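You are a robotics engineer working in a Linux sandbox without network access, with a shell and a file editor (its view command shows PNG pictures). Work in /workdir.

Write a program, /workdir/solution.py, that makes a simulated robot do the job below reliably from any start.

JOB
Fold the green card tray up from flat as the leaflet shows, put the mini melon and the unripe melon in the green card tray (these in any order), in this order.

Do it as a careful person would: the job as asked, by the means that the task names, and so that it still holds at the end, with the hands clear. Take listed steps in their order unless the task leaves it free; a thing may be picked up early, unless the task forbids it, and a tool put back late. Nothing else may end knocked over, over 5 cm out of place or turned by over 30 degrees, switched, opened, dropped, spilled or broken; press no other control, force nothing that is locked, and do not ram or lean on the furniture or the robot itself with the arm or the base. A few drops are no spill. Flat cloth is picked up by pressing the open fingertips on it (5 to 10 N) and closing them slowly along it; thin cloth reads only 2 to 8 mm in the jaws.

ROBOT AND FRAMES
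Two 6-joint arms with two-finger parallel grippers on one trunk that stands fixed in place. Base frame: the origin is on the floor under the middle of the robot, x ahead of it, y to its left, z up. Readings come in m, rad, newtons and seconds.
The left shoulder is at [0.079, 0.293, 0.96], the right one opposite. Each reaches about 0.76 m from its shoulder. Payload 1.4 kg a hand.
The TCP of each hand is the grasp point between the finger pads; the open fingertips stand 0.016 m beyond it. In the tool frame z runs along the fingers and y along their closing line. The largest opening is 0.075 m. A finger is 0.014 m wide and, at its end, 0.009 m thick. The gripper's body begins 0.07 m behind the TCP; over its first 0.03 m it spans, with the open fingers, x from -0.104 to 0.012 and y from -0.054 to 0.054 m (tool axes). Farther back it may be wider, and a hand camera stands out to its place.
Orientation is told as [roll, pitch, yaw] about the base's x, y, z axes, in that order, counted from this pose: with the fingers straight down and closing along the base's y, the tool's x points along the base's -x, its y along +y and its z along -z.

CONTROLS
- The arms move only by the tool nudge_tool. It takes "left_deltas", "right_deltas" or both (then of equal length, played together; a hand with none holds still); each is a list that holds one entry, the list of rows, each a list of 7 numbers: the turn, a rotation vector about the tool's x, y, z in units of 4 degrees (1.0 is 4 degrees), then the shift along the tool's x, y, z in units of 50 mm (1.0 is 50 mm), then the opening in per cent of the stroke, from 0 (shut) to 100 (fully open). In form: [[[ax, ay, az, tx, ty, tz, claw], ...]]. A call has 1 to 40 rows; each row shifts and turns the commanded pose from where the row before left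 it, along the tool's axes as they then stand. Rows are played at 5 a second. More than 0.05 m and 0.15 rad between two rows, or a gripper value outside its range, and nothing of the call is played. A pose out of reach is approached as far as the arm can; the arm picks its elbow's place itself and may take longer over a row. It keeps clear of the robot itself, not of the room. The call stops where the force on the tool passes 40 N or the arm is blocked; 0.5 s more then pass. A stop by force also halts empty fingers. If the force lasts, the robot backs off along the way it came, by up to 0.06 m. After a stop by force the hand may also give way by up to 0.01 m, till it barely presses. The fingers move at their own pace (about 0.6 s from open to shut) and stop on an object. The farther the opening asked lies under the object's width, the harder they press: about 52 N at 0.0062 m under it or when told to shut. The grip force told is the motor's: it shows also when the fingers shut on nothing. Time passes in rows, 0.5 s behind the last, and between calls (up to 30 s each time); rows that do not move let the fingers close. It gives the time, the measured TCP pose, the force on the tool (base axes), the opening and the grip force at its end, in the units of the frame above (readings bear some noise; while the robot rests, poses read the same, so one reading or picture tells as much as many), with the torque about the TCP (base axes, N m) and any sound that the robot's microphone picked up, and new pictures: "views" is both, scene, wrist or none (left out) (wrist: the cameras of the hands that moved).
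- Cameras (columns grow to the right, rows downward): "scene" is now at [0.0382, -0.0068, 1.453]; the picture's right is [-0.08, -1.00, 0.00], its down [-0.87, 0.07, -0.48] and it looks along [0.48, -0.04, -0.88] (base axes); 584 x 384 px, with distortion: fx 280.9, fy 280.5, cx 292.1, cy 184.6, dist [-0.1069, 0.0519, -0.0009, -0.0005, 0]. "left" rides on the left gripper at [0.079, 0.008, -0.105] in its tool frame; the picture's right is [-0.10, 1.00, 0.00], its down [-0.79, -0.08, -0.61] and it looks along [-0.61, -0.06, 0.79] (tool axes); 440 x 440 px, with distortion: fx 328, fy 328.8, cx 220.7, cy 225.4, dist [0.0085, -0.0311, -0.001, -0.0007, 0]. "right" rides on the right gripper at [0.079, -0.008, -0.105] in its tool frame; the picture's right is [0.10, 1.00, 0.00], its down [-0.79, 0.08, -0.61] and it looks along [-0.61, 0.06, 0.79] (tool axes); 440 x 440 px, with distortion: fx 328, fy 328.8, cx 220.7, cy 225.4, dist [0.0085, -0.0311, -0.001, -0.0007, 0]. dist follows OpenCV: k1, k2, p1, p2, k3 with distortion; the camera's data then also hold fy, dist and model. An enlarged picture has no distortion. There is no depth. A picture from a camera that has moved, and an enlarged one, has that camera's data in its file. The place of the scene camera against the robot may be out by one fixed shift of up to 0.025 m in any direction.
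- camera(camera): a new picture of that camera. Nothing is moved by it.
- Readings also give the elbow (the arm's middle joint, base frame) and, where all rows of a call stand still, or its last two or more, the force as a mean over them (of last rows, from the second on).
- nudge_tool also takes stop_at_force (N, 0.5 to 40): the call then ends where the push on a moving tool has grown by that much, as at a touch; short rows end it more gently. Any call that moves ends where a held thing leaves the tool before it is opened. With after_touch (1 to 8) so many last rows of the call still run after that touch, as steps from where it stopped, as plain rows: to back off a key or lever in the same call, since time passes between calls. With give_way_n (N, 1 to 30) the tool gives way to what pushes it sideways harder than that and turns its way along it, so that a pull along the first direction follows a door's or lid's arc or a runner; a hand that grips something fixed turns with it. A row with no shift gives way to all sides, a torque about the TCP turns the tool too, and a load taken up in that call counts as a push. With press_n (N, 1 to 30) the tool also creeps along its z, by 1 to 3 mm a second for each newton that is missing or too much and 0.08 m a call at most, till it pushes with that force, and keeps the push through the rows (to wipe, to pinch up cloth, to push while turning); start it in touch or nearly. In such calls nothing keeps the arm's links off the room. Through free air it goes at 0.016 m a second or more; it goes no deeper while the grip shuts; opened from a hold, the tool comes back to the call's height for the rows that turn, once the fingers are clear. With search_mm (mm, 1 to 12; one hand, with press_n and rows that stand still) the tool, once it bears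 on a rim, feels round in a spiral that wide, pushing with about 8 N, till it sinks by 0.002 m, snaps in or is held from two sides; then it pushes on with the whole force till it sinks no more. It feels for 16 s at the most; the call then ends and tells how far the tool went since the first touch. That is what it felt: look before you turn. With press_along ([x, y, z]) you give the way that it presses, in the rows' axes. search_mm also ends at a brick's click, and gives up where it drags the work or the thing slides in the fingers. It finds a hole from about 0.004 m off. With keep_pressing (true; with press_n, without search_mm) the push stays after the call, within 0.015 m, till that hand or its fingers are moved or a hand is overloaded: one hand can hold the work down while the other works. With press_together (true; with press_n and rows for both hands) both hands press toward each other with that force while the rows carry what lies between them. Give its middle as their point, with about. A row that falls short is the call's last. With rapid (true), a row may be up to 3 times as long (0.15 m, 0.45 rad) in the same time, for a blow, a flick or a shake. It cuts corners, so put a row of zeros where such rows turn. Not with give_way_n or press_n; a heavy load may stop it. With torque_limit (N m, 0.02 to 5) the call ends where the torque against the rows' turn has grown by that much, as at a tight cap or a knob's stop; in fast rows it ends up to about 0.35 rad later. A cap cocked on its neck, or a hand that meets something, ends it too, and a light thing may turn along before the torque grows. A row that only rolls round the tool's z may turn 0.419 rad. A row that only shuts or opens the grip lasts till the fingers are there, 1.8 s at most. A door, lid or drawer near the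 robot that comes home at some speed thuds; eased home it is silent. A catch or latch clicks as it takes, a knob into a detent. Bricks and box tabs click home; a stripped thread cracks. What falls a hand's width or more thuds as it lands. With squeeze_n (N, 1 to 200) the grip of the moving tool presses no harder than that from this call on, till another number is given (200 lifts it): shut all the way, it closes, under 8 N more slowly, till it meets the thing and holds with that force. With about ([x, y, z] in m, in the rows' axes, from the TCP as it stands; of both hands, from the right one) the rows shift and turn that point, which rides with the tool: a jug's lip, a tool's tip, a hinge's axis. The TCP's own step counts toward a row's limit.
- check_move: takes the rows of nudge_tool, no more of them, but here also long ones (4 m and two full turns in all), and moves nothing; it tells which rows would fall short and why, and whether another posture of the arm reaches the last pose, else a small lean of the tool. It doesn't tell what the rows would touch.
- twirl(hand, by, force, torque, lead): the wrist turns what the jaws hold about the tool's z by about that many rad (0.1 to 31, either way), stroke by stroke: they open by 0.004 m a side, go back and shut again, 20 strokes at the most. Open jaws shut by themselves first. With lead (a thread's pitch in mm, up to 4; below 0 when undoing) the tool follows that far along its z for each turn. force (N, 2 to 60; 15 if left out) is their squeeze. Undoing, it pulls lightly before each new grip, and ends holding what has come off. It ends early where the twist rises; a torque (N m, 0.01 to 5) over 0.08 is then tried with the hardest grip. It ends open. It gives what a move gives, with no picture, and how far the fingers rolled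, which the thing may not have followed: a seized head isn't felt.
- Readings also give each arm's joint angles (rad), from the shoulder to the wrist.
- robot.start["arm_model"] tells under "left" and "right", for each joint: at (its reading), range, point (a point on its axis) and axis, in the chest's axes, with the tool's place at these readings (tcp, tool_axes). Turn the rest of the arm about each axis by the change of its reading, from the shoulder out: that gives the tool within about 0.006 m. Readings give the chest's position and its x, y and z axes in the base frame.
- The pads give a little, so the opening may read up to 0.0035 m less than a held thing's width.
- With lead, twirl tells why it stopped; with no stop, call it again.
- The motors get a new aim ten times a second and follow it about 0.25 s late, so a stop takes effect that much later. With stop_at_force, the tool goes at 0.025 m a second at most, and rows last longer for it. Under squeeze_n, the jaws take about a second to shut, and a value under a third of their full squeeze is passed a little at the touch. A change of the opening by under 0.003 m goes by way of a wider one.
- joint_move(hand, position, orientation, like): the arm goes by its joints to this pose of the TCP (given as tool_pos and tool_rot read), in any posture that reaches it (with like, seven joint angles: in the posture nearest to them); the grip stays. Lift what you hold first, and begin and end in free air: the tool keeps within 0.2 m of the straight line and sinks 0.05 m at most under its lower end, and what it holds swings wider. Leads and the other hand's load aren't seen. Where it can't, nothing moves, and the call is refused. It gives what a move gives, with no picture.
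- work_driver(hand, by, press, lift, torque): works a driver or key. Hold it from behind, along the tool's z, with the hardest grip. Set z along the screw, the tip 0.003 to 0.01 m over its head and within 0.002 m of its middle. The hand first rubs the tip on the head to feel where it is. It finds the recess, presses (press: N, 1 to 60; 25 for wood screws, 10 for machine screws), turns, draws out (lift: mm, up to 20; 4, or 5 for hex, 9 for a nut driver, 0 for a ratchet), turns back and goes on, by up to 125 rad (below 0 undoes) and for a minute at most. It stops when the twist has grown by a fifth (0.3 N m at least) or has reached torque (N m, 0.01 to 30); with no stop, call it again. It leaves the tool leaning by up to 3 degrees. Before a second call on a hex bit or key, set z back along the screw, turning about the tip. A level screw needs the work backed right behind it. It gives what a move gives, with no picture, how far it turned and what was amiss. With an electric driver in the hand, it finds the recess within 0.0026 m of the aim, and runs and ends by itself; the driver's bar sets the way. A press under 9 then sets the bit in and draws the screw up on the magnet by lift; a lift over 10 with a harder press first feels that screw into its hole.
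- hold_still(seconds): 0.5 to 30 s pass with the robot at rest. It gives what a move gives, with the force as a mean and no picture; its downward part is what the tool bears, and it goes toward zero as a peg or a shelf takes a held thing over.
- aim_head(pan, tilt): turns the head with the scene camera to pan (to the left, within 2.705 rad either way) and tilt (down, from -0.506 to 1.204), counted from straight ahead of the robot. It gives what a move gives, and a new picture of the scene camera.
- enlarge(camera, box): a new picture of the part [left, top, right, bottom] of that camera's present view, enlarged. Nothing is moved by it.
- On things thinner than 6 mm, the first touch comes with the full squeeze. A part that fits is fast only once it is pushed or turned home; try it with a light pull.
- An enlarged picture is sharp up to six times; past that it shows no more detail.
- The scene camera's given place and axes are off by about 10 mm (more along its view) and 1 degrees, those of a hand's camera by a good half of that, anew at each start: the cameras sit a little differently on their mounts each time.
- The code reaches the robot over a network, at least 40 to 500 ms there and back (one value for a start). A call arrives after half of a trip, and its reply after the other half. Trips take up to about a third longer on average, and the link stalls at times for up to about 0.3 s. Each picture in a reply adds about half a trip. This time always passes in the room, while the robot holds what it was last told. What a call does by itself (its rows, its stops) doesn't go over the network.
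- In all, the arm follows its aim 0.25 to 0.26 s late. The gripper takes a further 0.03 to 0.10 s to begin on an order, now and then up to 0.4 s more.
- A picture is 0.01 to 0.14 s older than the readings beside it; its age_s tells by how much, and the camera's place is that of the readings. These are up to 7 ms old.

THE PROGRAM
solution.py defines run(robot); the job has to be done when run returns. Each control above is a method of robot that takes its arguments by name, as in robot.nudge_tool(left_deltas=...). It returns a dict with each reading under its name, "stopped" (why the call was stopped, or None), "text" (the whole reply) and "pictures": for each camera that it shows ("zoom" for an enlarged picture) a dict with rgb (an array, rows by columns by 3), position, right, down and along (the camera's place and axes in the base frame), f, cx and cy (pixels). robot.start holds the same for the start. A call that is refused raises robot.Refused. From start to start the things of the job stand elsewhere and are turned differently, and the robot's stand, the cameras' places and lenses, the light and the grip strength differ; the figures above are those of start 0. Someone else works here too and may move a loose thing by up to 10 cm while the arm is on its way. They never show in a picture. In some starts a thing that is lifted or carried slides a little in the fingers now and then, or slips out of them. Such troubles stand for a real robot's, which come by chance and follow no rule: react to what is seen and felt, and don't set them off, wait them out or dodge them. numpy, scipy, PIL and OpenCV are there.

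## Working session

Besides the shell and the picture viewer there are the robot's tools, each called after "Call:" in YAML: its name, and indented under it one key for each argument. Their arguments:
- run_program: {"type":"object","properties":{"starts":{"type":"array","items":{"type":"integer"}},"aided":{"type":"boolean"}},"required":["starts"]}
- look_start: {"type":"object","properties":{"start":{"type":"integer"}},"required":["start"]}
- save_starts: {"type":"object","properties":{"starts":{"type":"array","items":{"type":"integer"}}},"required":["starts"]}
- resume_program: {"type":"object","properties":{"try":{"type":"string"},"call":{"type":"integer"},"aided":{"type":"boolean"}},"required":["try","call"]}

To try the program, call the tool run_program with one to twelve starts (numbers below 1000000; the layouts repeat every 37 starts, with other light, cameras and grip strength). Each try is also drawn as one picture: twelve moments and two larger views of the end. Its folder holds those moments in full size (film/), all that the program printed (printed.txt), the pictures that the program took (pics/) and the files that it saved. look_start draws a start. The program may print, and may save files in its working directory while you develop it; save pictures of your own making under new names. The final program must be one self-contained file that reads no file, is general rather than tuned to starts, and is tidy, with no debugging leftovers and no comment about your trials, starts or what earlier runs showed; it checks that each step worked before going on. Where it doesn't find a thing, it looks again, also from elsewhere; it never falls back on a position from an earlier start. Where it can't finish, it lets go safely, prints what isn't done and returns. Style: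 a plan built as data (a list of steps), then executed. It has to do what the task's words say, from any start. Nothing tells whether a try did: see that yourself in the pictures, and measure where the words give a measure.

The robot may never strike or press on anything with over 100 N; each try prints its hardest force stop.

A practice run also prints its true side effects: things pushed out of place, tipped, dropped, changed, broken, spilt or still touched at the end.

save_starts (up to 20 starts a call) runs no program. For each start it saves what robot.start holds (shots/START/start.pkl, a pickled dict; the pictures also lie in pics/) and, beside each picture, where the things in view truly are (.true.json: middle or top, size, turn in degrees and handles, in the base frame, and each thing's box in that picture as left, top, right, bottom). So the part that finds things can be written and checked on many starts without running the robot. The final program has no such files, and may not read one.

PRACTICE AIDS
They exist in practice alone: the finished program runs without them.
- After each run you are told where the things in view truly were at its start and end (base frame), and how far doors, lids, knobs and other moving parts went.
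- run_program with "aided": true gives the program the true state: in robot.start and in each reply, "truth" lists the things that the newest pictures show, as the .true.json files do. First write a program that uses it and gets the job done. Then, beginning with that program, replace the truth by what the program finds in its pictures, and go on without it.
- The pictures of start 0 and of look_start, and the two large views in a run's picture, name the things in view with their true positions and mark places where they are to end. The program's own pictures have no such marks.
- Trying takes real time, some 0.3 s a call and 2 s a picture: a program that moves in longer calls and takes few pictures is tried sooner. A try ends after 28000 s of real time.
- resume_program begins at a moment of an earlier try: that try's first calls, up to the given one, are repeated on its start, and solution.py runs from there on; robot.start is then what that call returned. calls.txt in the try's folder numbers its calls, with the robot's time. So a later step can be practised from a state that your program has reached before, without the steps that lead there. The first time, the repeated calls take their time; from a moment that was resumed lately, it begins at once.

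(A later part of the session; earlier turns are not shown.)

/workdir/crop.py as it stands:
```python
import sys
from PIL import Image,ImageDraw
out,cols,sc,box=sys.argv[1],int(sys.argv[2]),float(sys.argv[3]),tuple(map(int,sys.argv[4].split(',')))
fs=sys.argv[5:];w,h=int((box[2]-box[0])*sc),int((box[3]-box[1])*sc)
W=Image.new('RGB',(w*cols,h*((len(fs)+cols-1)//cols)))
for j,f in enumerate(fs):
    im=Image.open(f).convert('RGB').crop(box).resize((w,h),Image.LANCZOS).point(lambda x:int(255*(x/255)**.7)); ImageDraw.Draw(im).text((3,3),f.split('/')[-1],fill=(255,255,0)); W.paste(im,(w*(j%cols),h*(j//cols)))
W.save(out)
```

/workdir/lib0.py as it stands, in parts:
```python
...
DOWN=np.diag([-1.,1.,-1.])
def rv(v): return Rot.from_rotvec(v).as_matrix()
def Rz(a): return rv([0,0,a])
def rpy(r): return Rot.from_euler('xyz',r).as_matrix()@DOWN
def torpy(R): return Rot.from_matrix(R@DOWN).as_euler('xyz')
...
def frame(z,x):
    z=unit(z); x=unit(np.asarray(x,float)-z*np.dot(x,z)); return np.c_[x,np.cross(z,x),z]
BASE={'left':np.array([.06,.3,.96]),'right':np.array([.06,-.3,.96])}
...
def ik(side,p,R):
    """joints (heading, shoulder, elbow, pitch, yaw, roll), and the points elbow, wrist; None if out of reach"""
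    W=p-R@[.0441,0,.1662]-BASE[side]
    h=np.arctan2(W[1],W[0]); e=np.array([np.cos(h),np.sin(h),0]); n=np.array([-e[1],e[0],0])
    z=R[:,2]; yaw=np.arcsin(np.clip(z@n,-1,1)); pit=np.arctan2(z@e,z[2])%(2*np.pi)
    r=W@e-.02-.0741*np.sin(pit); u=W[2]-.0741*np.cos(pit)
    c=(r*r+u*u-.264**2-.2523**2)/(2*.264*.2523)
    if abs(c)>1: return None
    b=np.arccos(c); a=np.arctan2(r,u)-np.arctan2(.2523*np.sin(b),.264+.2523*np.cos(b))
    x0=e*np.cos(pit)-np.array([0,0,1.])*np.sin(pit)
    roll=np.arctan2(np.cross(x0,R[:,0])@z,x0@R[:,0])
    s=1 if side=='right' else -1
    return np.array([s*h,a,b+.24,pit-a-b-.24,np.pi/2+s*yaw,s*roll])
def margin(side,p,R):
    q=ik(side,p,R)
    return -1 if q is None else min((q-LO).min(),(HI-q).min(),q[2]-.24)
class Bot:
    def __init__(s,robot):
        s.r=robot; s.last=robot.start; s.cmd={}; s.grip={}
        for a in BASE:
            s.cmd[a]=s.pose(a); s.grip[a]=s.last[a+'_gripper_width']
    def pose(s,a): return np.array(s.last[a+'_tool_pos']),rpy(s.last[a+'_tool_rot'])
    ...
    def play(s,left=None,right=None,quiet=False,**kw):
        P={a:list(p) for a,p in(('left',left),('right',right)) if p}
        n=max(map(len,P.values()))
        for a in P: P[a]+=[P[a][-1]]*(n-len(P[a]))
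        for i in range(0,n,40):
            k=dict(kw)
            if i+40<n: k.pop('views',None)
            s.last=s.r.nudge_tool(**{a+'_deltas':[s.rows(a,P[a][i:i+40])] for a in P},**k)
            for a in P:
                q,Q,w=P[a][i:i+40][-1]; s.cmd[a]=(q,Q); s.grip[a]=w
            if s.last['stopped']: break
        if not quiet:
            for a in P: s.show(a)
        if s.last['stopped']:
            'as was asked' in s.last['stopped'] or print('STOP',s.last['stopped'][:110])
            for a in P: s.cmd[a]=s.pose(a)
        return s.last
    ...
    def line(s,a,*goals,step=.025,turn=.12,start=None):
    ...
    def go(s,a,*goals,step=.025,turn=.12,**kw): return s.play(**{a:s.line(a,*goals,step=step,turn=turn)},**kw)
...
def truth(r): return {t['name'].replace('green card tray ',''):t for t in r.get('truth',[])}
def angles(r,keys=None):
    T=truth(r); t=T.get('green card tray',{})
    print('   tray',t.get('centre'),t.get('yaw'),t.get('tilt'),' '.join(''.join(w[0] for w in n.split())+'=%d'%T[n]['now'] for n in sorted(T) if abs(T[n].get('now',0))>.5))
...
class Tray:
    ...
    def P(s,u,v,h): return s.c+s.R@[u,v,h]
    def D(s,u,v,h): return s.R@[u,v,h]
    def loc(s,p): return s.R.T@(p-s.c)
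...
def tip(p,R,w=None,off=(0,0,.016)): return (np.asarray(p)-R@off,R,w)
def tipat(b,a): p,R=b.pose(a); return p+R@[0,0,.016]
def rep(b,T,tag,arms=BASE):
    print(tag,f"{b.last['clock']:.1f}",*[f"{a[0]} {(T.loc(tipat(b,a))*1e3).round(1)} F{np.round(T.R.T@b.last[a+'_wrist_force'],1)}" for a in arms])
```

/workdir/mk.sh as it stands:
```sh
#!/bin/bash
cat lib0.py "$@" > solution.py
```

Call:
resume_program:
  try: "runs/006_start21"
  call: 1
  aided: true

```text
start 21: the program ran to its end; ended at 26 s after 15 calls; force stops 0; side effects: melon tray is still touched; picture: runs/012_start21/film.png
truly, at the start (base frame, m): green card tray middle [0.41, 0.066, 0.741], turned -60.0 degrees; mini melon middle [0.679, -0.071, 0.772], turned -18.0 degrees; green card tray inside top [0.413, 0.068, 0.743], turned -60.0 degrees; unripe melon middle [0.712, 0.023, 0.772], turned 162.0 degrees; green card tray left outer wall middle [0.331, 0.2, 0.741], turned to 0.0 degrees (shut 90.0, open 0.0); green card tray left wall top middle [0.314, 0.23, 0.741], turned to 0.0 degrees (shut 90.0, open 0.0); green card tray left back ear middle [0.419, 0.246, 0.741], turned to 0.0 degrees (shut 90.0, open 0.0); green card tray left inner wall middle [0.297, 0.259, 0.741], turned to 0.0 degrees (shut 90.0, open 0.0); leaflet middle [0.526, 0.331, 0.873], turned -36.0 degrees; green card tray left front ear middle [0.248, 0.146, 0.741], turned to 0.0 degrees (shut 90.0, open 0.0); green card tray right front ear middle [0.4, -0.115, 0.741], turned to 0.0 degrees (shut 90.0, open 0.0); green card tray back wall middle [0.497, 0.116, 0.741], turned to 0.0 degrees (shut 90.0, open 0.0); green card tray front wall middle [0.323, 0.015, 0.741], turned to 0.0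 degrees (shut 90.0, open 0.0); green card tray right outer wall middle [0.488, -0.068, 0.741], turned to 0.0 degrees (shut 90.0, open 0.0); green card tray right wall top middle [0.505, -0.098, 0.741], turned to 0.0 degrees (shut 90.0, open 0.0); green card tray right inner wall middle [0.523, -0.128, 0.741], turned to 0.0 degrees (shut 90.0, open 0.0)
truly, at the end (base frame, m): green card tray middle [0.421, 0.07, 0.741], turned -55.0 degrees; mini melon middle [0.679, -0.071, 0.772], turned -18.0 degrees; green card tray inside top [0.425, 0.072, 0.743], turned -55.0 degrees; unripe melon middle [0.712, 0.023, 0.772], turned 162.0 degrees; green card tray front wall middle [0.339, 0.012, 0.741], turned to -0.0 degrees (shut 90.0, open 0.0); green card tray back wall middle [0.504, 0.128, 0.742], turned to 0.0 degrees (shut 90.0, open 0.0); green card tray left outer wall middle [0.332, 0.197, 0.741], turned to 0.0 degrees (shut 90.0, open 0.0); green card tray left back ear middle [0.415, 0.251, 0.742], turned to 0.0 degrees (shut 90.0, open 0.0); green card tray right front ear middle [0.428, -0.11, 0.742], turned to 0.0 degrees (shut 90.0, open 0.0); green card tray left wall top middle [0.312, 0.225, 0.742], turned to -0.0 degrees (shut 90.0, open 0.0); green card tray left front ear middle [0.253, 0.136, 0.742], turned to 0.0 degrees (shut 90.0, open 0.0); green card tray right outer wall middle [0.511, -0.056, 0.742], turned to 0.5 degrees (shut 90.0, open 0.0); green card tray left inner wall middle [0.292, 0.253, 0.742], turned to -0.0 degrees (shut 90.0, open 0.0); green card tray right wall top middle [0.531, -0.085, 0.742], turned to -0.0 degrees (shut 90.0, open 0.0); green card tray right inner wall middle [0.551, -0.113, 0.742], turned to -0.0 degrees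 (shut 90.0, open 0.0); leaflet middle [0.526, 0.331, 0.873], turned -36.0 degrees
truly, parts that move: green card tray left outer wall turns from 90 (shut) to 0 (open) degrees: 0 at the start, 0 to 0 on the way, 0 at the end; green card tray left wall top turns from 90 (shut) to 0 (open) degrees: 0 at the start, 0 to 0 on the way, -0 at the end; green card tray left back ear turns from 90 (shut) to 0 (open) degrees: 0 at the start, 0 to 0 on the way, 0 at the end; green card tray left inner wall turns from 90 (shut) to 0 (open) degrees: 0 at the start, 0 to 0 on the way, -0 at the end; green card tray left front ear turns from 90 (shut) to 0 (open) degrees: 0 at the start, 0 to 0 on the way, 0 at the end; green card tray right front ear turns from 90 (shut) to 0 (open) degrees: 0 at the start, 0 to 0 on the way, 0 at the end; green card tray back wall turns from 90 (shut) to 0 (open) degrees: 0 at the start, 0 to 0 on the way, 0 at the end; green card tray front wall turns from 90 (shut) to 0 (open) degrees: 0 at the start, 0 to 6.7 on the way, -0 at the end
touch 12.1 r [  30.3 -143.     2.4] F[ 0.6 -0.7  1.5]
[  30. -131.    3.] 14.3 r [  30.1 -133.9    3.1] F[ 0.4 -3.7  2.7]
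      -0.5 -0.0
[  30. -119.    3.] 15.6 r [  30.9 -133.9    1.4] F[ 0.6 -6.4  1.7]
      -3.2 -0.0
[  30. -107.    3.] 17.0 r [  31.3 -133.2    0.7] F[ 1.4 -8.4  6.2]
      -5.4 -0.0
[  30. -102.    8.] 18.2 r [  31.2 -132.7    2. ] F[ 0.5 -2.6  2.7]
      -3.8 0.3
[ 30. -97.  12.] 19.2 r [  31.6 -132.2    2.3] F[-0.3 -2.9  2.7]
      -2.2 0.7
[ 30. -92.  16.] 20.5 r [  31.8 -131.2    3.2] F[ 0.1 -1.6 -0.7]
      -0.1 1.2
[ 30. -87.  20.] 21.6 r [  32.  -130.6    3.6] F[-0.2 -6.8  2.1]
      1.7 1.6
[ 30. -82.  25.] 22.8 r [  35.6 -125.1    5.8] F[ 0.4 -3.8 -1.3]
      4.4 2.8
[ 30. -72.  30.] 24.2 r [  41.3 -115.9   10.9] F[  2.7 -13.6   1. ]
      4.4 6.7
[ 30. -62.  35.] 25.6 r [ 31.5 -65.8  32.4] F[ 0.4 -0.8 -0.4]
      13.4 -0.0
```

```bash
cd /workdir
cat > e1.py <<'E'
def run(robot):
    b=Bot(robot); T=Tray([.41,.066],np.radians(-60))
    RL=DOWN
    b.grip={'left':0,'right':0}
    b.go('left',tip(T.P(-.06,.03,-.01),RL,0),step=.002,stop_at_force=6,quiet=True)
    b.play(left=[(*b.cmd['left'],0)]*3,press_n=20,keep_pressing=True,quiet=True)
    t=.12
    RR=frame(T.D(0,np.sin(t),-np.cos(t)),-T.u)
    b.go('right',tip(T.P(.01,-.16,.05),RR,0),tip(T.P(.01,-.143,.02),RR,0),quiet=True)
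    b.go('right',tip(T.P(.01,-.143,-.01),RR,0),step=.002,stop_at_force=6,quiet=True); rep(b,T,'touch',['right'])
    b.go('right',(b.cmd['right'][0]+.0005*Z,None,0),quiet=True)
    def st(dv,k,views='wrist',rot=0):
        p,R=b.cmd['right']; 
        b.go('right',tip(p+.016*R[:,2]+T.D(0,dv,k),rv(T.u*rot)@R,0),step=.003,quiet=True,views=views)
        rep(b,T,(T.loc(b.cmd['right'][0]+.016*b.cmd['right'][1][:,2])*1e3).round(0),['right']); print('     ',np.degrees(Rot.from_matrix(b.pose('right')[1]@RR.T).as_rotvec()@T.u).round(1),truth(b.last).get('front wall',{}).get('now'))
    st(.014,0,'none'); st(.024,.002,'none')
    for dv in (0,.001,.002,.003,.004,.005,.006): st(dv,.005)
E
./mk.sh e1.py
```

```text
(no output)
```

Call:
resume_program:
  try: "runs/006_start21"
  call: 1
  aided: true

```text
start 21: the program ran to its end; ended at 25 s after 14 calls; force stops 0; side effects: melon tray is still touched; picture: runs/013_start21/film.png
truly, at the start (base frame, m): green card tray middle [0.41, 0.066, 0.741], turned -60.0 degrees; mini melon middle [0.679, -0.071, 0.772], turned -18.0 degrees; green card tray inside top [0.413, 0.068, 0.743], turned -60.0 degrees; unripe melon middle [0.712, 0.023, 0.772], turned 162.0 degrees; green card tray left outer wall middle [0.331, 0.2, 0.741], turned to 0.0 degrees (shut 90.0, open 0.0); green card tray left wall top middle [0.314, 0.23, 0.741], turned to 0.0 degrees (shut 90.0, open 0.0); green card tray left back ear middle [0.419, 0.246, 0.741], turned to 0.0 degrees (shut 90.0, open 0.0); green card tray left inner wall middle [0.297, 0.259, 0.741], turned to 0.0 degrees (shut 90.0, open 0.0); leaflet middle [0.526, 0.331, 0.873], turned -36.0 degrees; green card tray left front ear middle [0.248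, 0.146, 0.741], turned to 0.0 degrees (shut 90.0, open 0.0); green card tray right front ear middle [0.4, -0.115, 0.741], turned to 0.0 degrees (shut 90.0, open 0.0); green card tray back wall middle [0.497, 0.116, 0.741], turned to 0.0 degrees (shut 90.0, open 0.0); green card tray front wall middle [0.323, 0.015, 0.741], turned to 0.0 degrees (shut 90.0, open 0.0); green card tray right outer wall middle [0.488, -0.068, 0.741], turned to 0.0 degrees (shut 90.0, open 0.0); green card tray right wall top middle [0.505, -0.098, 0.741], turned to 0.0 degrees (shut 90.0, open 0.0); green card tray right inner wall middle [0.523, -0.128, 0.741], turned to 0.0 degrees (shut 90.0, open 0.0)
truly, at the end (base frame, m): green card tray middle [0.411, 0.066, 0.741], turned -59.0 degrees; mini melon middle [0.679, -0.071, 0.772], turned -18.0 degrees; green card tray inside top [0.415, 0.068, 0.743], turned -59.0 degrees; unripe melon middle [0.712, 0.023, 0.772], turned 162.0 degrees; green card tray front wall middle [0.325, 0.014, 0.741], turned to -0.0 degrees (shut 90.0, open 0.0); green card tray back wall middle [0.498, 0.118, 0.742], turned to 0.1 degrees (shut 90.0, open 0.0); green card tray left outer wall middle [0.331, 0.199, 0.742], turned to 0.0 degrees (shut 90.0, open 0.0); green card tray left back ear middle [0.419, 0.246, 0.742], turned to 0.0 degrees (shut 90.0, open 0.0); green card tray left wall top middle [0.314, 0.229, 0.742], turned to -0.0 degrees (shut 90.0, open 0.0); green card tray right front ear middle [0.404, -0.115, 0.742], turned to 0.0 degrees (shut 90.0, open 0.0); green card tray left front ear middle [0.248, 0.144, 0.742], turned to 0.0 degrees (shut 90.0, open 0.0); green card tray left inner wall middle [0.296, 0.258, 0.742], turned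 to -0.0 degrees (shut 90.0, open 0.0); green card tray right outer wall middle [0.491, -0.067, 0.742], turned to 0.2 degrees (shut 90.0, open 0.0); green card tray right wall top middle [0.509, -0.097, 0.742], turned to -0.0 degrees (shut 90.0, open 0.0); green card tray right back ear middle [0.574, -0.013, 0.742], turned to 0.0 degrees (shut 90.0, open 0.0); leaflet middle [0.526, 0.331, 0.873], turned -36.0 degrees
truly, parts that move: green card tray left outer wall turns from 90 (shut) to 0 (open) degrees: 0 at the start, 0 to 0 on the way, 0 at the end; green card tray left wall top turns from 90 (shut) to 0 (open) degrees: 0 at the start, 0 to 0 on the way, -0 at the end; green card tray left back ear turns from 90 (shut) to 0 (open) degrees: 0 at the start, 0 to 0 on the way, 0 at the end; green card tray left inner wall turns from 90 (shut) to 0 (open) degrees: 0 at the start, 0 to 0 on the way, -0 at the end; green card tray left front ear turns from 90 (shut) to 0 (open) degrees: 0 at the start, 0 to 0 on the way, 0 at the end; green card tray right front ear turns from 90 (shut) to 0 (open) degrees: 0 at the start, 0 to 0 on the way, 0 at the end; green card tray back wall turns from 90 (shut) to 0 (open) degrees: 0 at the start, 0 to 0.1 on the way, 0.1 at the end; green card tray front wall turns from 90 (shut) to 0 (open) degrees: 0 at the start, 0 to 11.5 on the way, -0 at the end
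touch 12.3 r [   9.3 -142.6    2.2] F[ 0.2 -1.1  1.6]
[   9. -129.    3.] 14.6 r [  10.3 -134.5    3. ] F[-0.8 -4.7  2.3]
      -0.9 -0.0
[   9. -105.    5.] 17.0 r [  11.3 -133.     2.8] F[ 0.7 -9.6  2.4]
      -6.0 -0.0
[   9. -105.   10.] 18.0 r [  11.2 -132.6    4.4] F[-0.4 -4.6 -3.5]
      -5.9 0.9
[   9. -104.   15.] 19.0 r [  11.2 -132.3    8.7] F[ 0.1 -6.  -3.9]
      -6.1 4.5
[   9. -102.   20.] 20.1 r [  11.7 -131.4   13.2] F[-1.2 -3.5 -4.6]
      -6.1 8.4
[  9. -99.  25.] 21.1 r [  13.1 -129.3   16.8] F[-1.1 -5.  -4.3]
      -6.3 11.5
[  9. -95.  30.] 22.3 r [  8.8 -99.2  27.2] F[-0.2  2.1 -2.1]
      -0.8 -0.0
[  9. -90.  35.] 23.5 r [  7.9 -89.8  35.2] F[-0.4 -1.7  0. ]
      0.1 -0.0
[  9. -84.  40.] 24.7 r [  8.3 -82.9  41.3] F[ 0.2 -3.7  0.6]
      0.1 -0.0
```

```bash
cd /workdir; ls runs/010_start21/pics/*.png | xargs -n1 basename | tr '\n' ' '; python3 crop.py v/a.png 5 2 150,110,330,240 $(ls runs/010_start21/pics/*right.png | tail -9) $(ls runs/013_start21/pics/*right.png | tail -7|head -6)
```

```text
001_left.png 001_right.png 014_right.png 015_right.png 016_right.png 028_right.png 029_right.png 030_right.png 041_right.png 042_right.png 044_right.png 
```

View /workdir/v/a.png

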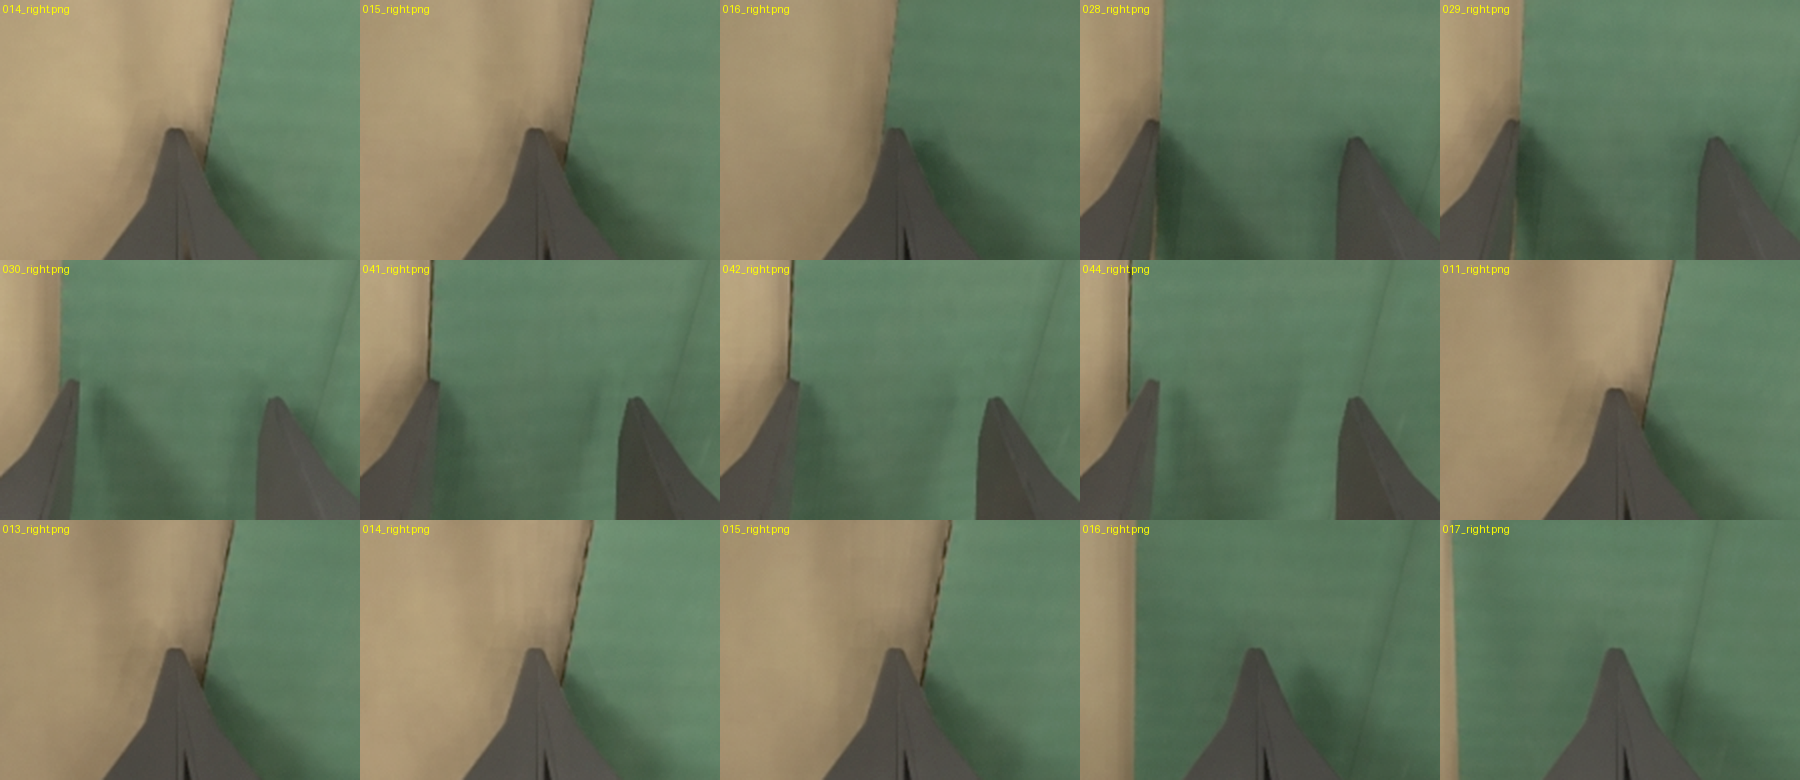

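```bash
cd /workdir
cat > e1.py <<'E'
def run(robot):
    b=Bot(robot); T=Tray([.41,.066],np.radians(-60))
    RL=DOWN
    b.grip={'left':0,'right':0}
    b.go('left',tip(T.P(-.01,.055,.02),RL,0),quiet=True)
    b.go('left',tip(T.P(-.01,.055,-.01),RL,0),step=.002,stop_at_force=6,quiet=True)
    b.play(left=[(*b.cmd['left'],0)]*3,press_n=20,keep_pressing=True,quiet=True)
    t=.12
    RR=frame(T.D(0,np.sin(t),-np.cos(t)),-T.u)
    for top,over,lean in ((20,.024,.5),(35,.024,.3)):
        b.go('right',tip(T.P(-.01,-.16,.05),RR,0),tip(T.P(-.01,-.143,.02),RR,0),quiet=True)
        b.go('right',tip(T.P(-.01,-.143,-.01),RR,0),step=.002,stop_at_force=6,quiet=True); rep(b,T,'touch',['right'])
        h=T.loc(tipat(b,'right'))[2]+.0005
        path=[tip(T.P(-.01,-.143,h),RR,0)]+b.line('right',tip(T.P(-.01,-.134+over,h+.001),RR,0),step=.006)
        for a in np.radians(np.arange(2.5,top+1,2.5)):
            path.append(tip(T.P(-.01,-.134+.064*(1-np.cos(a))+over*np.cos(lean*a),h+.001+.064*np.sin(a)-over*np.sin(lean*a)),rv(-T.u*lean*a)@RR,0))
        b.play(right=path,quiet=True,views='wrist'); rep(b,T,top,['right']); angles(b.last)
        b.go('right',(b.cmd['right'][0]+T.D(0,-.06,.01),None,0),quiet=True,views='wrist'); angles(b.last)
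E
./mk.sh e1.py
```

```text
(no output)
```

Call:
resume_program:
  try: "runs/006_start21"
  call: 1
  aided: true

```text
start 21: the program ran to its end; ended at 29 s after 11 calls; force stops 0; side effects: melon tray is still touched; picture: runs/014_start21/film.png
truly, at the start (base frame, m): green card tray middle [0.41, 0.066, 0.741], turned -60.0 degrees; mini melon middle [0.679, -0.071, 0.772], turned -18.0 degrees; green card tray inside top [0.413, 0.068, 0.743], turned -60.0 degrees; unripe melon middle [0.712, 0.023, 0.772], turned 162.0 degrees; green card tray left outer wall middle [0.331, 0.2, 0.741], turned to 0.0 degrees (shut 90.0, open 0.0); green card tray left wall top middle [0.314, 0.23, 0.741], turned to 0.0 degrees (shut 90.0, open 0.0); green card tray left back ear middle [0.419, 0.246, 0.741], turned to 0.0 degrees (shut 90.0, open 0.0); green card tray left inner wall middle [0.297, 0.259, 0.741], turned to 0.0 degrees (shut 90.0, open 0.0); leaflet middle [0.526, 0.331, 0.873], turned -36.0 degrees; green card tray left front ear middle [0.248, 0.146, 0.741], turned to 0.0 degrees (shut 90.0, open 0.0); green card tray right front ear middle [0.4, -0.115, 0.741], turned to 0.0 degrees (shut 90.0, open 0.0); green card tray back wall middle [0.497, 0.116, 0.741], turned to 0.0 degrees (shut 90.0, open 0.0); green card tray front wall middle [0.323, 0.015, 0.741], turned to 0.0 degrees (shut 90.0, open 0.0); green card tray right outer wall middle [0.488, -0.068, 0.741], turned to 0.0 degrees (shut 90.0, open 0.0); green card tray right wall top middle [0.505, -0.098, 0.741], turned to 0.0 degrees (shut 90.0, open 0.0); green card tray right inner wall middle [0.523, -0.128, 0.741], turned to 0.0 degrees (shut 90.0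, open 0.0)
truly, at the end (base frame, m): green card tray middle [0.41, 0.066, 0.741], turned -60.0 degrees; mini melon middle [0.679, -0.071, 0.772], turned -18.0 degrees; green card tray inside top [0.413, 0.068, 0.743], turned -60.0 degrees; unripe melon middle [0.712, 0.023, 0.772], turned 162.0 degrees; green card tray back wall middle [0.496, 0.116, 0.742], turned to 0.5 degrees (shut 90.0, open 0.0); green card tray front wall middle [0.323, 0.015, 0.742], turned to 0.1 degrees (shut 90.0, open 0.0); green card tray left back ear middle [0.419, 0.246, 0.742], turned to 0.1 degrees (shut 90.0, open 0.0); green card tray left outer wall middle [0.331, 0.199, 0.742], turned to 0.2 degrees (shut 90.0, open 0.0); green card tray right back ear middle [0.572, -0.015, 0.742], turned to 0.1 degrees (shut 90.0, open 0.0); green card tray left front ear middle [0.248, 0.146, 0.742], turned to 0.2 degrees (shut 90.0, open 0.0); green card tray right outer wall middle [0.488, -0.068, 0.742], turned to 0.1 degrees (shut 90.0, open 0.0); green card tray left wall top middle [0.314, 0.23, 0.742], turned to -0.1 degrees (shut 90.0, open 0.0); green card tray right wall top middle [0.505, -0.098, 0.742], turned to -0.0 degrees (shut 90.0, open 0.0); green card tray left inner wall middle [0.296, 0.259, 0.742], turned to -0.0 degrees (shut 90.0, open 0.0); leaflet middle [0.526, 0.331, 0.873], turned -36.0 degrees; green card tray right inner wall middle [0.523, -0.128, 0.742], turned to -0.0 degrees (shut 90.0, open 0.0)
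truly, parts that move: green card tray left outer wall turns from 90 (shut) to 0 (open) degrees: 0 at the start, 0 to 1 on the way, 0.2 at the end; green card tray left wall top turns from 90 (shut) to 0 (open) degrees: 0 at the start, -0.1 to 0 on the way, -0.1 at the end; green card tray left back ear turns from 90 (shut) to 0 (open) degrees: 0 at the start, 0 to 0.1 on the way, 0.1 at the end; green card tray left inner wall turns from 90 (shut) to 0 (open) degrees: 0 at the start, 0 to 0 on the way, -0 at the end; green card tray left front ear turns from 90 (shut) to 0 (open) degrees: 0 at the start, 0 to 0.2 on the way, 0.2 at the end; green card tray right front ear turns from 90 (shut) to 0 (open) degrees: 0 at the start, 0 to 0.1 on the way, 0.1 at the end; green card tray back wall turns from 90 (shut) to 0 (open) degrees: 0 at the start, 0 to 6.8 on the way, 0.5 at the end; green card tray front wall turns from 90 (shut) to 0 (open) degrees: 0 at the start, 0 to 9.8 on the way, 0.1 at the end
touch 13.5 r [  -9.6 -143.1    2.8] F[ 0.2 -0.6  3. ]
20 17.1 r [  -8.  -132.8   20.7] F[  0.5 -10.3  -0.2]
   tray [0.41, 0.066, 0.745] -60.0 3 bw=2 fw=7
   tray [0.41, 0.066, 0.741] -60.0 0 bw=1
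touch 22.8 r [ -11.9 -143.4    2.5] F[-0.1 -0.5  2.2]
35 27.6 r [  -9.5 -129.8   37. ] F[ -0.3 -12.1  -0.2]
   tray [0.41, 0.066, 0.75] -60.0 7 bw=6 fw=9 low=1 row=0
   tray [0.41, 0.066, 0.741] -60.0 0
```

```bash
cd /workdir
cat > e1.py <<'E'
def run(robot):
    b=Bot(robot); T=Tray([.41,.066],np.radians(-60))
    RL=frame(T.D(0,-.2,-1),T.D(-1,-.6,0)); print(margin('left',*tip(T.P(-.01,.015,0),RL)[:2]))
    b.grip={'left':0,'right':0}
    b.go('left',tip(T.P(-.01,.015,.02),RL,0),quiet=True)
    b.go('left',tip(T.P(-.01,.015,-.01),RL,0),step=.002,stop_at_force=6,quiet=True)
    b.play(left=[(*b.cmd['left'],0)]*3,press_n=20,keep_pressing=True,quiet=True)
    t=.12
    RR=frame(T.D(0,np.sin(t),-np.cos(t)),-T.u)
    for top,over,lean in ((25,.024,.3),(45,.024,.3)):
        b.go('right',tip(T.P(-.01,-.16,.05),RR,0),tip(T.P(-.01,-.143,.02),RR,0),quiet=True)
        b.go('right',tip(T.P(-.01,-.143,-.01),RR,0),step=.002,stop_at_force=6,quiet=True); rep(b,T,'touch',['right'])
        h=T.loc(tipat(b,'right'))[2]+.0005
        path=[tip(T.P(-.01,-.143,h),RR,0)]+b.line('right',tip(T.P(-.01,-.134+over,h+.001),RR,0),step=.006)
        for a in np.radians(np.arange(2.5,top+1,2.5)):
            path.append(tip(T.P(-.01,-.134+.064*(1-np.cos(a))+over*np.cos(lean*a),h+.001+.064*np.sin(a)-over*np.sin(lean*a)),rv(-T.u*lean*a)@RR,0))
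        b.play(right=path,quiet=True,views='wrist'); rep(b,T,top,['right']); angles(b.last)
        b.go('right',(b.cmd['right'][0]+T.D(0,-.07,.01),None,0),quiet=True,views='wrist'); angles(b.last)
E
./mk.sh e1.py
```

```text
(no output)
```

Call:
resume_program:
  try: "runs/006_start21"
  call: 1
  aided: true

```text
start 21: the program ran to its end; ended at 30 s after 11 calls; force stops 0; side effects: melon tray is still touched; picture: runs/015_start21/film.png
truly, at the start (base frame, m): green card tray middle [0.41, 0.066, 0.741], turned -60.0 degrees; mini melon middle [0.679, -0.071, 0.772], turned -18.0 degrees; green card tray inside top [0.413, 0.068, 0.743], turned -60.0 degrees; unripe melon middle [0.712, 0.023, 0.772], turned 162.0 degrees; green card tray left outer wall middle [0.331, 0.2, 0.741], turned to 0.0 degrees (shut 90.0, open 0.0); green card tray left wall top middle [0.314, 0.23, 0.741], turned to 0.0 degrees (shut 90.0, open 0.0); green card tray left back ear middle [0.419, 0.246, 0.741], turned to 0.0 degrees (shut 90.0, open 0.0); green card tray left inner wall middle [0.297, 0.259, 0.741], turned to 0.0 degrees (shut 90.0, open 0.0); leaflet middle [0.526, 0.331, 0.873], turned -36.0 degrees; green card tray left front ear middle [0.248, 0.146, 0.741], turned to 0.0 degrees (shut 90.0, open 0.0); green card tray right front ear middle [0.4, -0.115, 0.741], turned to 0.0 degrees (shut 90.0, open 0.0); green card tray back wall middle [0.497, 0.116, 0.741], turned to 0.0 degrees (shut 90.0, open 0.0); green card tray front wall middle [0.323, 0.015, 0.741], turned to 0.0 degrees (shut 90.0, open 0.0); green card tray right outer wall middle [0.488, -0.068, 0.741], turned to 0.0 degrees (shut 90.0, open 0.0); green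 card tray right wall top middle [0.505, -0.098, 0.741], turned to 0.0 degrees (shut 90.0, open 0.0); green card tray right inner wall middle [0.523, -0.128, 0.741], turned to 0.0 degrees (shut 90.0, open 0.0)
truly, at the end (base frame, m): green card tray middle [0.409, 0.066, 0.741], turned -60.0 degrees; mini melon middle [0.679, -0.071, 0.772], turned -18.0 degrees; green card tray inside top [0.413, 0.068, 0.743], turned -60.0 degrees; unripe melon middle [0.712, 0.023, 0.772], turned 162.0 degrees; green card tray back wall middle [0.496, 0.116, 0.741], turned to 0.0 degrees (shut 90.0, open 0.0); green card tray front wall middle [0.322, 0.015, 0.741], turned to -0.0 degrees (shut 90.0, open 0.0); green card tray left outer wall middle [0.331, 0.2, 0.741], turned to 0.0 degrees (shut 90.0, open 0.0); green card tray left back ear middle [0.419, 0.246, 0.742], turned to 0.0 degrees (shut 90.0, open 0.0); green card tray right outer wall middle [0.488, -0.068, 0.741], turned to 0.0 degrees (shut 90.0, open 0.0); green card tray left front ear middle [0.248, 0.146, 0.742], turned to 0.0 degrees (shut 90.0, open 0.0); green card tray right front ear middle [0.4, -0.115, 0.742], turned to 0.0 degrees (shut 90.0, open 0.0); green card tray right back ear middle [0.571, -0.015, 0.742], turned to 0.0 degrees (shut 90.0, open 0.0); green card tray left wall top middle [0.314, 0.23, 0.742], turned to -0.0 degrees (shut 90.0, open 0.0); green card tray right wall top middle [0.505, -0.098, 0.742], turned to -0.0 degrees (shut 90.0, open 0.0); green card tray left inner wall middle [0.296, 0.259, 0.742], turned to -0.0 degrees (shut 90.0, open 0.0); green card tray right inner wall middle [0.522, -0.128, 0.742], turned to -0.0 degrees (shut 90.0, open 0.0)
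truly, parts that move: green card tray left outer wall turns from 90 (shut) to 0 (open) degrees: 0 at the start, 0 to 0 on the way, 0 at the end; green card tray left wall top turns from 90 (shut) to 0 (open) degrees: 0 at the start, 0 to 0 on the way, -0 at the end; green card tray left back ear turns from 90 (shut) to 0 (open) degrees: 0 at the start, 0 to 0 on the way, 0 at the end; green card tray left inner wall turns from 90 (shut) to 0 (open) degrees: 0 at the start, 0 to 0 on the way, -0 at the end; green card tray left front ear turns from 90 (shut) to 0 (open) degrees: 0 at the start, 0 to 0 on the way, 0 at the end; green card tray right front ear turns from 90 (shut) to 0 (open) degrees: 0 at the start, 0 to 0 on the way, 0 at the end; green card tray back wall turns from 90 (shut) to 0 (open) degrees: 0 at the start, 0 to 0 on the way, 0 at the end; green card tray front wall turns from 90 (shut) to 0 (open) degrees: 0 at the start, 0 to 0 on the way, -0 at the end
0.4760652326053838
touch 13.9 r [  -9.  -143.4    2.6] F[-0.6  1.6  2.4]
25 17.9 r [ -11.7 -104.4   27.6] F[ 1.  -3.2  1.4]
   tray [0.41, 0.066, 0.741] -60.0 0 
   tray [0.409, 0.066, 0.741] -60.0 0 
touch 23.5 r [ -12.6 -143.7    2.8] F[-0.4  1.9  1.6]
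45 29.1 r [ -9.4 -94.5  41.5] F[ 1.1 -6.1  0.8]
   tray [0.409, 0.066, 0.741] -60.0 0 
   tray [0.409, 0.066, 0.741] -60.0 0
```

```bash
cd /workdir; python3 - <<'E'
s=open('e1.py').read()
s=s.replace("t=.12","t=-.06").replace("h=T.loc(tipat(b,'right'))[2]+.0005","h=T.loc(tipat(b,'right'))[2]+.0003").replace("-.134+over,h+.001","-.134+over,h-.001").replace("h+.001+.064","h-.001+.064").replace("((25,.024,.3),(45,.024,.3))","((25,.024,.1),(45,.024,.2))")
open('e1.py','w').write(s)
E
./mk.sh e1.py
```

```text
(no output)
```

Call:
resume_program:
  try: "runs/006_start21"
  call: 1
  aided: true

```text
start 21: the program ran to its end; ended at 30 s after 11 calls; force stops 0; side effects: melon tray is still touched; picture: runs/016_start21/film.png
truly, at the start (base frame, m): green card tray middle [0.41, 0.066, 0.741], turned -60.0 degrees; mini melon middle [0.679, -0.071, 0.772], turned -18.0 degrees; green card tray inside top [0.413, 0.068, 0.743], turned -60.0 degrees; unripe melon middle [0.712, 0.023, 0.772], turned 162.0 degrees; green card tray left outer wall middle [0.331, 0.2, 0.741], turned to 0.0 degrees (shut 90.0, open 0.0); green card tray left wall top middle [0.314, 0.23, 0.741], turned to 0.0 degrees (shut 90.0, open 0.0); green card tray left back ear middle [0.419, 0.246, 0.741], turned to 0.0 degrees (shut 90.0, open 0.0); green card tray left inner wall middle [0.297, 0.259, 0.741], turned to 0.0 degrees (shut 90.0, open 0.0); leaflet middle [0.526, 0.331, 0.873], turned -36.0 degrees; green card tray left front ear middle [0.248, 0.146, 0.741], turned to 0.0 degrees (shut 90.0, open 0.0); green card tray right front ear middle [0.4, -0.115, 0.741], turned to 0.0 degrees (shut 90.0, open 0.0); green card tray back wall middle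 [0.497, 0.116, 0.741], turned to 0.0 degrees (shut 90.0, open 0.0); green card tray front wall middle [0.323, 0.015, 0.741], turned to 0.0 degrees (shut 90.0, open 0.0); green card tray right outer wall middle [0.488, -0.068, 0.741], turned to 0.0 degrees (shut 90.0, open 0.0); green card tray right wall top middle [0.505, -0.098, 0.741], turned to 0.0 degrees (shut 90.0, open 0.0); green card tray right inner wall middle [0.523, -0.128, 0.741], turned to 0.0 degrees (shut 90.0, open 0.0)
truly, at the end (base frame, m): green card tray middle [0.409, 0.066, 0.741], turned -60.0 degrees; mini melon middle [0.679, -0.071, 0.772], turned -18.0 degrees; green card tray inside top [0.413, 0.068, 0.743], turned -60.0 degrees; unripe melon middle [0.712, 0.023, 0.772], turned 162.0 degrees; green card tray back wall middle [0.496, 0.116, 0.742], turned to 0.0 degrees (shut 90.0, open 0.0); green card tray front wall middle [0.322, 0.015, 0.741], turned to -0.0 degrees (shut 90.0, open 0.0); green card tray left outer wall middle [0.331, 0.2, 0.741], turned to 0.0 degrees (shut 90.0, open 0.0); green card tray left back ear middle [0.419, 0.246, 0.742], turned to 0.0 degrees (shut 90.0, open 0.0); green card tray right outer wall middle [0.488, -0.068, 0.741], turned to 0.0 degrees (shut 90.0, open 0.0); green card tray left front ear middle [0.247, 0.146, 0.742], turned to 0.0 degrees (shut 90.0, open 0.0); green card tray right back ear middle [0.571, -0.015, 0.742], turned to 0.0 degrees (shut 90.0, open 0.0); green card tray left wall top middle [0.314, 0.23, 0.742], turned to -0.0 degrees (shut 90.0, open 0.0); green card tray right wall top middle [0.505, -0.098, 0.742], turned to -0.0 degrees (shut 90.0, open 0.0); green card tray left inner wall middle [0.296, 0.259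, 0.742], turned to -0.0 degrees (shut 90.0, open 0.0); green card tray right inner wall middle [0.522, -0.128, 0.742], turned to -0.0 degrees (shut 90.0, open 0.0); leaflet middle [0.526, 0.331, 0.873], turned -36.0 degrees
truly, parts that move: green card tray left outer wall turns from 90 (shut) to 0 (open) degrees: 0 at the start, 0 to 0 on the way, 0 at the end; green card tray left wall top turns from 90 (shut) to 0 (open) degrees: 0 at the start, 0 to 0 on the way, -0 at the end; green card tray left back ear turns from 90 (shut) to 0 (open) degrees: 0 at the start, 0 to 0 on the way, 0 at the end; green card tray left inner wall turns from 90 (shut) to 0 (open) degrees: 0 at the start, 0 to 0 on the way, -0 at the end; green card tray left front ear turns from 90 (shut) to 0 (open) degrees: 0 at the start, 0 to 0 on the way, 0 at the end; green card tray right front ear turns from 90 (shut) to 0 (open) degrees: 0 at the start, 0 to 0 on the way, 0 at the end; green card tray back wall turns from 90 (shut) to 0 (open) degrees: 0 at the start, 0 to 0 on the way, 0 at the end; green card tray front wall turns from 90 (shut) to 0 (open) degrees: 0 at the start, 0 to 0 on the way, -0 at the end
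0.4760652326053838
touch 13.9 r [ -10.1 -144.1    1.6] F[-0.1  0.3  2.4]
25 17.9 r [ -11.2 -105.1   25.3] F[-0.9  3.9 -1. ]
   tray [0.409, 0.066, 0.741] -60.0 0 
   tray [0.409, 0.066, 0.741] -60.0 0 
touch 23.4 r [ -11.6 -142.8    1.4] F[-0.4  0.1  0.8]
45 29.0 r [  -9.4 -103.9   25.5] F[ 0.4 -2.8  0.5]
   tray [0.409, 0.066, 0.741] -60.0 0 
   tray [0.409, 0.066, 0.741] -60.0 0
```

```bash
cd /workdir
python3 - <<'E'
s=open('lib0.py').read()
s=s.replace("""            if s.last['stopped']: break
""","""            s.log.append((dict(s.cmd),{k:v for k,v in s.last.items() if k not in('pictures','text')})); pickle.dump(s.log,open('log.pkl','wb'))
            if s.last['stopped']: break
""").replace("s.cmd={};","s.cmd={}; s.log=[];")
s+='''
def fk(side,q):
    """tcp, tool axes, and the joints' points and axes"""
    s=1 if side=='right' else -1
    h=s*q[0]; e=np.array([np.cos(h),np.sin(h),0]); n=np.array([-e[1],e[0],0]); d=lambda a:e*np.sin(a)+Z*np.cos(a)
    p1=BASE[side]+.02*e; p2=p1+.264*d(q[1]); p3=p2+.2523*d(q[1]+q[2]-.24); pit=q[1]+q[2]+q[3]; W=p3+.0741*d(pit)
    x0=d(pit+np.pi/2); yaw=s*(q[4]-np.pi/2); z=d(pit)*np.cos(yaw)+n*np.sin(yaw)
    R=frame(z,x0)@Rz(s*q[5])
    return W+R@[.0441,0,.1662],R,np.array([BASE[side],p1,p2,p3,W,W]),np.array([s*Z,n,n,n,-s*x0,s*z])
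def joints(r,a): return np.delete(r[a+'_joint angles'],2)
'''
s=s.replace("np.pi/2+s*yaw,s*roll]","np.pi/2+s*yaw,s*roll]")
open('lib0.py','w').write(s)
E
cat > t.py <<'E'
from lib0 import *
s=pickle.load(open(f'shots/17/start.pkl','rb'))
for a in BASE:
    q=joints(s,a); p,R,P,A=fk(a,q); print(q,ik(a,np.array(s[a+'_tool_pos']),rpy(s[a+'_tool_rot']))); print(p,s[a+'_tool_pos'],torpy(R),s[a+'_tool_rot']); print(A-np.delete(s['arm_model'][a]['axis'],2,0))
E
sed -i 's/np.pi\/2+s\*yaw,s\*roll\]/np.pi\/2-s*yaw,s*roll]/; s/yaw=s\*(q\[4\]-np.pi\/2)/yaw=-s*(q[4]-np.pi\/2)/; s/n,n,n,-s\*x0,s\*z/n,n,n,s*x0,s*z/' lib0.py; python3 t.py
cat > e1.py <<'E'
def run(robot):
    b=Bot(robot); T=Tray([.41,.066],np.radians(-60)); rng=np.random.default_rng(0)
    b.grip={'left':0,'right':0}
    b.cmd['right']=tip(T.P(.03,-.145,.02),frame(T.D(0,.5,-.866),-T.u))[:2]; b.cmd['left']=tip(T.P(-.06,.03,.02),DOWN)[:2]
    b.go('left',tip(T.P(-.12,.03,.05),DOWN,0),quiet=True)
    RR=frame(-Z,-T.u)
    for i in range(14):
        b.go('right',tip(T.P(.03,-.15,.05)+rng.uniform(-.025,.025,3),rv(rng.uniform(-.2,.2,3))@RR,0),quiet=True)
    b.go('right',tip(T.P(.03,-.16,.02),RR,0),quiet=True)
    b.go('right',tip(T.P(.03,-.16,-.01),RR,0),step=.002,stop_at_force=6,quiet=True); p=b.cmd['right'][0]
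    for d in ([0,0,-1],[0,0,-2],[0,0,-3],[0,0,-4],[0,8,-4],[0,16,-4],[0,0,-4],[8,0,-4],[16,0,-4],[0,0,-4],[0,0,-2],[0,0,0],[0,0,1],[0,0,2],[0,0,3]):
        b.go('right',(p+T.D(*d)/1e3,RR,0),step=.004,quiet=True); rep(b,T,d,['right'])
E
./mk.sh e1.py
```

```text
[0.689 0.168 2.475 0.618 2.082 0.099] [0.6894 0.1666 2.4753 0.6179 2.0828 0.0977]
[0.2359 0.2555 0.8193] [0.2361, 0.2555, 0.8196] [ 0.5194  0.0706 -0.6025] [0.52, 0.07, -0.604]
[[-0.     -0.      0.    ]
 [-0.0005  0.0004  0.    ]
 [-0.0005  0.0004  0.    ]
 [-0.0005  0.0004  0.    ]
 [ 0.0004  0.0006 -0.0008]
 [ 0.0015  0.      0.0003]]
[0.297 0.258 1.628 1.253 1.564 0.293] [0.2974 0.258  1.6288 1.2527 1.5641 0.2924]
[ 0.3403 -0.1997  0.956 ] [0.3401, -0.1997, 0.9558] [ 0.0073 -0.0005  0.004 ] [0.007, 0.0, 0.005]
[[ 0.      0.      0.    ]
 [ 0.0003  0.0001  0.    ]
 [ 0.0003  0.0001  0.    ]
 [ 0.0003  0.0001  0.    ]
 [-0.0001  0.0003 -0.0009]
 [ 0.0007  0.0009  0.    ]]
```

Call:
resume_program:
  try: "runs/006_start21"
  call: 1

```text
start 21: the program ran to its end; ended at 41 s after 32 calls; force stops 0; side effects: none; picture: runs/017_start21/film.png
truly, at the start (base frame, m): green card tray middle [0.41, 0.066, 0.741], turned -60.0 degrees; mini melon middle [0.679, -0.071, 0.772], turned -18.0 degrees; green card tray inside top [0.413, 0.068, 0.743], turned -60.0 degrees; unripe melon middle [0.712, 0.023, 0.772], turned 162.0 degrees; green card tray left outer wall middle [0.331, 0.2, 0.741], turned to 0.0 degrees (shut 90.0, open 0.0); green card tray left wall top middle [0.314, 0.23, 0.741], turned to 0.0 degrees (shut 90.0, open 0.0); green card tray left back ear middle [0.419, 0.246, 0.741], turned to 0.0 degrees (shut 90.0, open 0.0); green card tray left inner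 wall middle [0.297, 0.259, 0.741], turned to 0.0 degrees (shut 90.0, open 0.0); leaflet middle [0.526, 0.331, 0.873], turned -36.0 degrees; green card tray left front ear middle [0.248, 0.146, 0.741], turned to 0.0 degrees (shut 90.0, open 0.0); green card tray right front ear middle [0.4, -0.115, 0.741], turned to 0.0 degrees (shut 90.0, open 0.0); green card tray back wall middle [0.497, 0.116, 0.741], turned to 0.0 degrees (shut 90.0, open 0.0); green card tray front wall middle [0.323, 0.015, 0.741], turned to 0.0 degrees (shut 90.0, open 0.0); green card tray right outer wall middle [0.488, -0.068, 0.741], turned to 0.0 degrees (shut 90.0, open 0.0); green card tray right wall top middle [0.505, -0.098, 0.741], turned to 0.0 degrees (shut 90.0, open 0.0); green card tray right inner wall middle [0.523, -0.128, 0.741], turned to 0.0 degrees (shut 90.0, open 0.0)
truly, at the end (base frame, m): green card tray middle [0.41, 0.066, 0.741], turned -60.0 degrees; mini melon middle [0.679, -0.071, 0.772], turned -18.0 degrees; green card tray inside top [0.413, 0.068, 0.743], turned -60.0 degrees; unripe melon middle [0.712, 0.023, 0.772], turned 162.0 degrees; green card tray front wall middle [0.323, 0.015, 0.741], turned to 0.0 degrees (shut 90.0, open 0.0); green card tray left outer wall middle [0.331, 0.2, 0.741], turned to 0.0 degrees (shut 90.0, open 0.0); green card tray left back ear middle [0.419, 0.246, 0.741], turned to 0.0 degrees (shut 90.0, open 0.0); green card tray left wall top middle [0.314, 0.23, 0.741], turned to 0.0 degrees (shut 90.0, open 0.0); green card tray left inner wall middle [0.297, 0.259, 0.741], turned to 0.0 degrees (shut 90.0, open 0.0); green card tray right front ear middle [0.4, -0.115, 0.741], turned to 0.0 degrees (shut 90.0,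 open 0.0); green card tray left front ear middle [0.248, 0.146, 0.741], turned to 0.0 degrees (shut 90.0, open 0.0); green card tray back wall middle [0.497, 0.116, 0.741], turned to 0.0 degrees (shut 90.0, open 0.0); leaflet middle [0.526, 0.331, 0.873], turned -36.0 degrees; green card tray right outer wall middle [0.488, -0.068, 0.741], turned to 0.0 degrees (shut 90.0, open 0.0); green card tray right wall top middle [0.505, -0.098, 0.741], turned to 0.0 degrees (shut 90.0, open 0.0); green card tray right inner wall middle [0.523, -0.128, 0.741], turned to 0.0 degrees (shut 90.0, open 0.0)
truly, parts that move: green card tray left outer wall turns from 90 (shut) to 0 (open) degrees: 0 at the start, 0 to 0 on the way, 0 at the end; green card tray left wall top turns from 90 (shut) to 0 (open) degrees: 0 at the start, 0 to 0 on the way, 0 at the end; green card tray left back ear turns from 90 (shut) to 0 (open) degrees: 0 at the start, 0 to 0 on the way, 0 at the end; green card tray left inner wall turns from 90 (shut) to 0 (open) degrees: 0 at the start, 0 to 0 on the way, 0 at the end; green card tray left front ear turns from 90 (shut) to 0 (open) degrees: 0 at the start, 0 to 0 on the way, 0 at the end; green card tray right front ear turns from 90 (shut) to 0 (open) degrees: 0 at the start, 0 to 0 on the way, 0 at the end; green card tray back wall turns from 90 (shut) to 0 (open) degrees: 0 at the start, 0 to 0 on the way, 0 at the end; green card tray front wall turns from 90 (shut) to 0 (open) degrees: 0 at the start, 0 to 0 on the way, 0 at the end
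[0, 0, -1] 27.4 r [  29.5 -160.5    0.1] F[ 0.7 -1.7  5.8]
[0, 0, -2] 28.2 r [  29.5 -160.6    0. ] F[ 1.5 -2.2  5. ]
[0, 0, -3] 28.9 r [  29.6 -160.7   -0.1] F[ 1.7 -3.   8.5]
[0, 0, -4] 29.7 r [  29.6 -160.8   -0.4] F[ 2.5 -2.1 11.2]
[0, 8, -4] 30.7 r [  30.5 -160.3   -0.5] F[ 2.5 -4.5 10.8]
[0, 16, -4] 31.9 r [  30.8 -159.7   -0.6] F[ 2.5 -5.8 11.4]
[0, 0, -4] 33.5 r [  29.5 -160.4   -0.3] F[3.  1.4 8.4]
[8, 0, -4] 34.4 r [  32.3 -160.4   -0.7] F[-0.2 -3.9  7.7]
[16, 0, -4] 35.4 r [  34.9 -160.2   -0.6] F[-4.   0.   2.9]
[0, 0, -4] 36.8 r [  30.9 -160.4   -0.4] F[ 4.1 -2.5  8.9]
[0, 0, -2] 37.6 r [  30.9 -160.3   -0.1] F[ 2.7 -0.9  7.1]
[0, 0, 0] 38.4 r [  30.9 -160.3    0.4] F[1.  0.5 3.8]
[0, 0, 1] 39.2 r [  30.8 -160.2    0.5] F[ 2.7 -0.1  2.4]
[0, 0, 2] 40.0 r [  30.9 -160.9    0.8] F[ 1.2  2.8 -0.1]
[0, 0, 3] 40.7 r [  30.5 -159.9    1.9] F[-0.2  1.4 -2.6]
```

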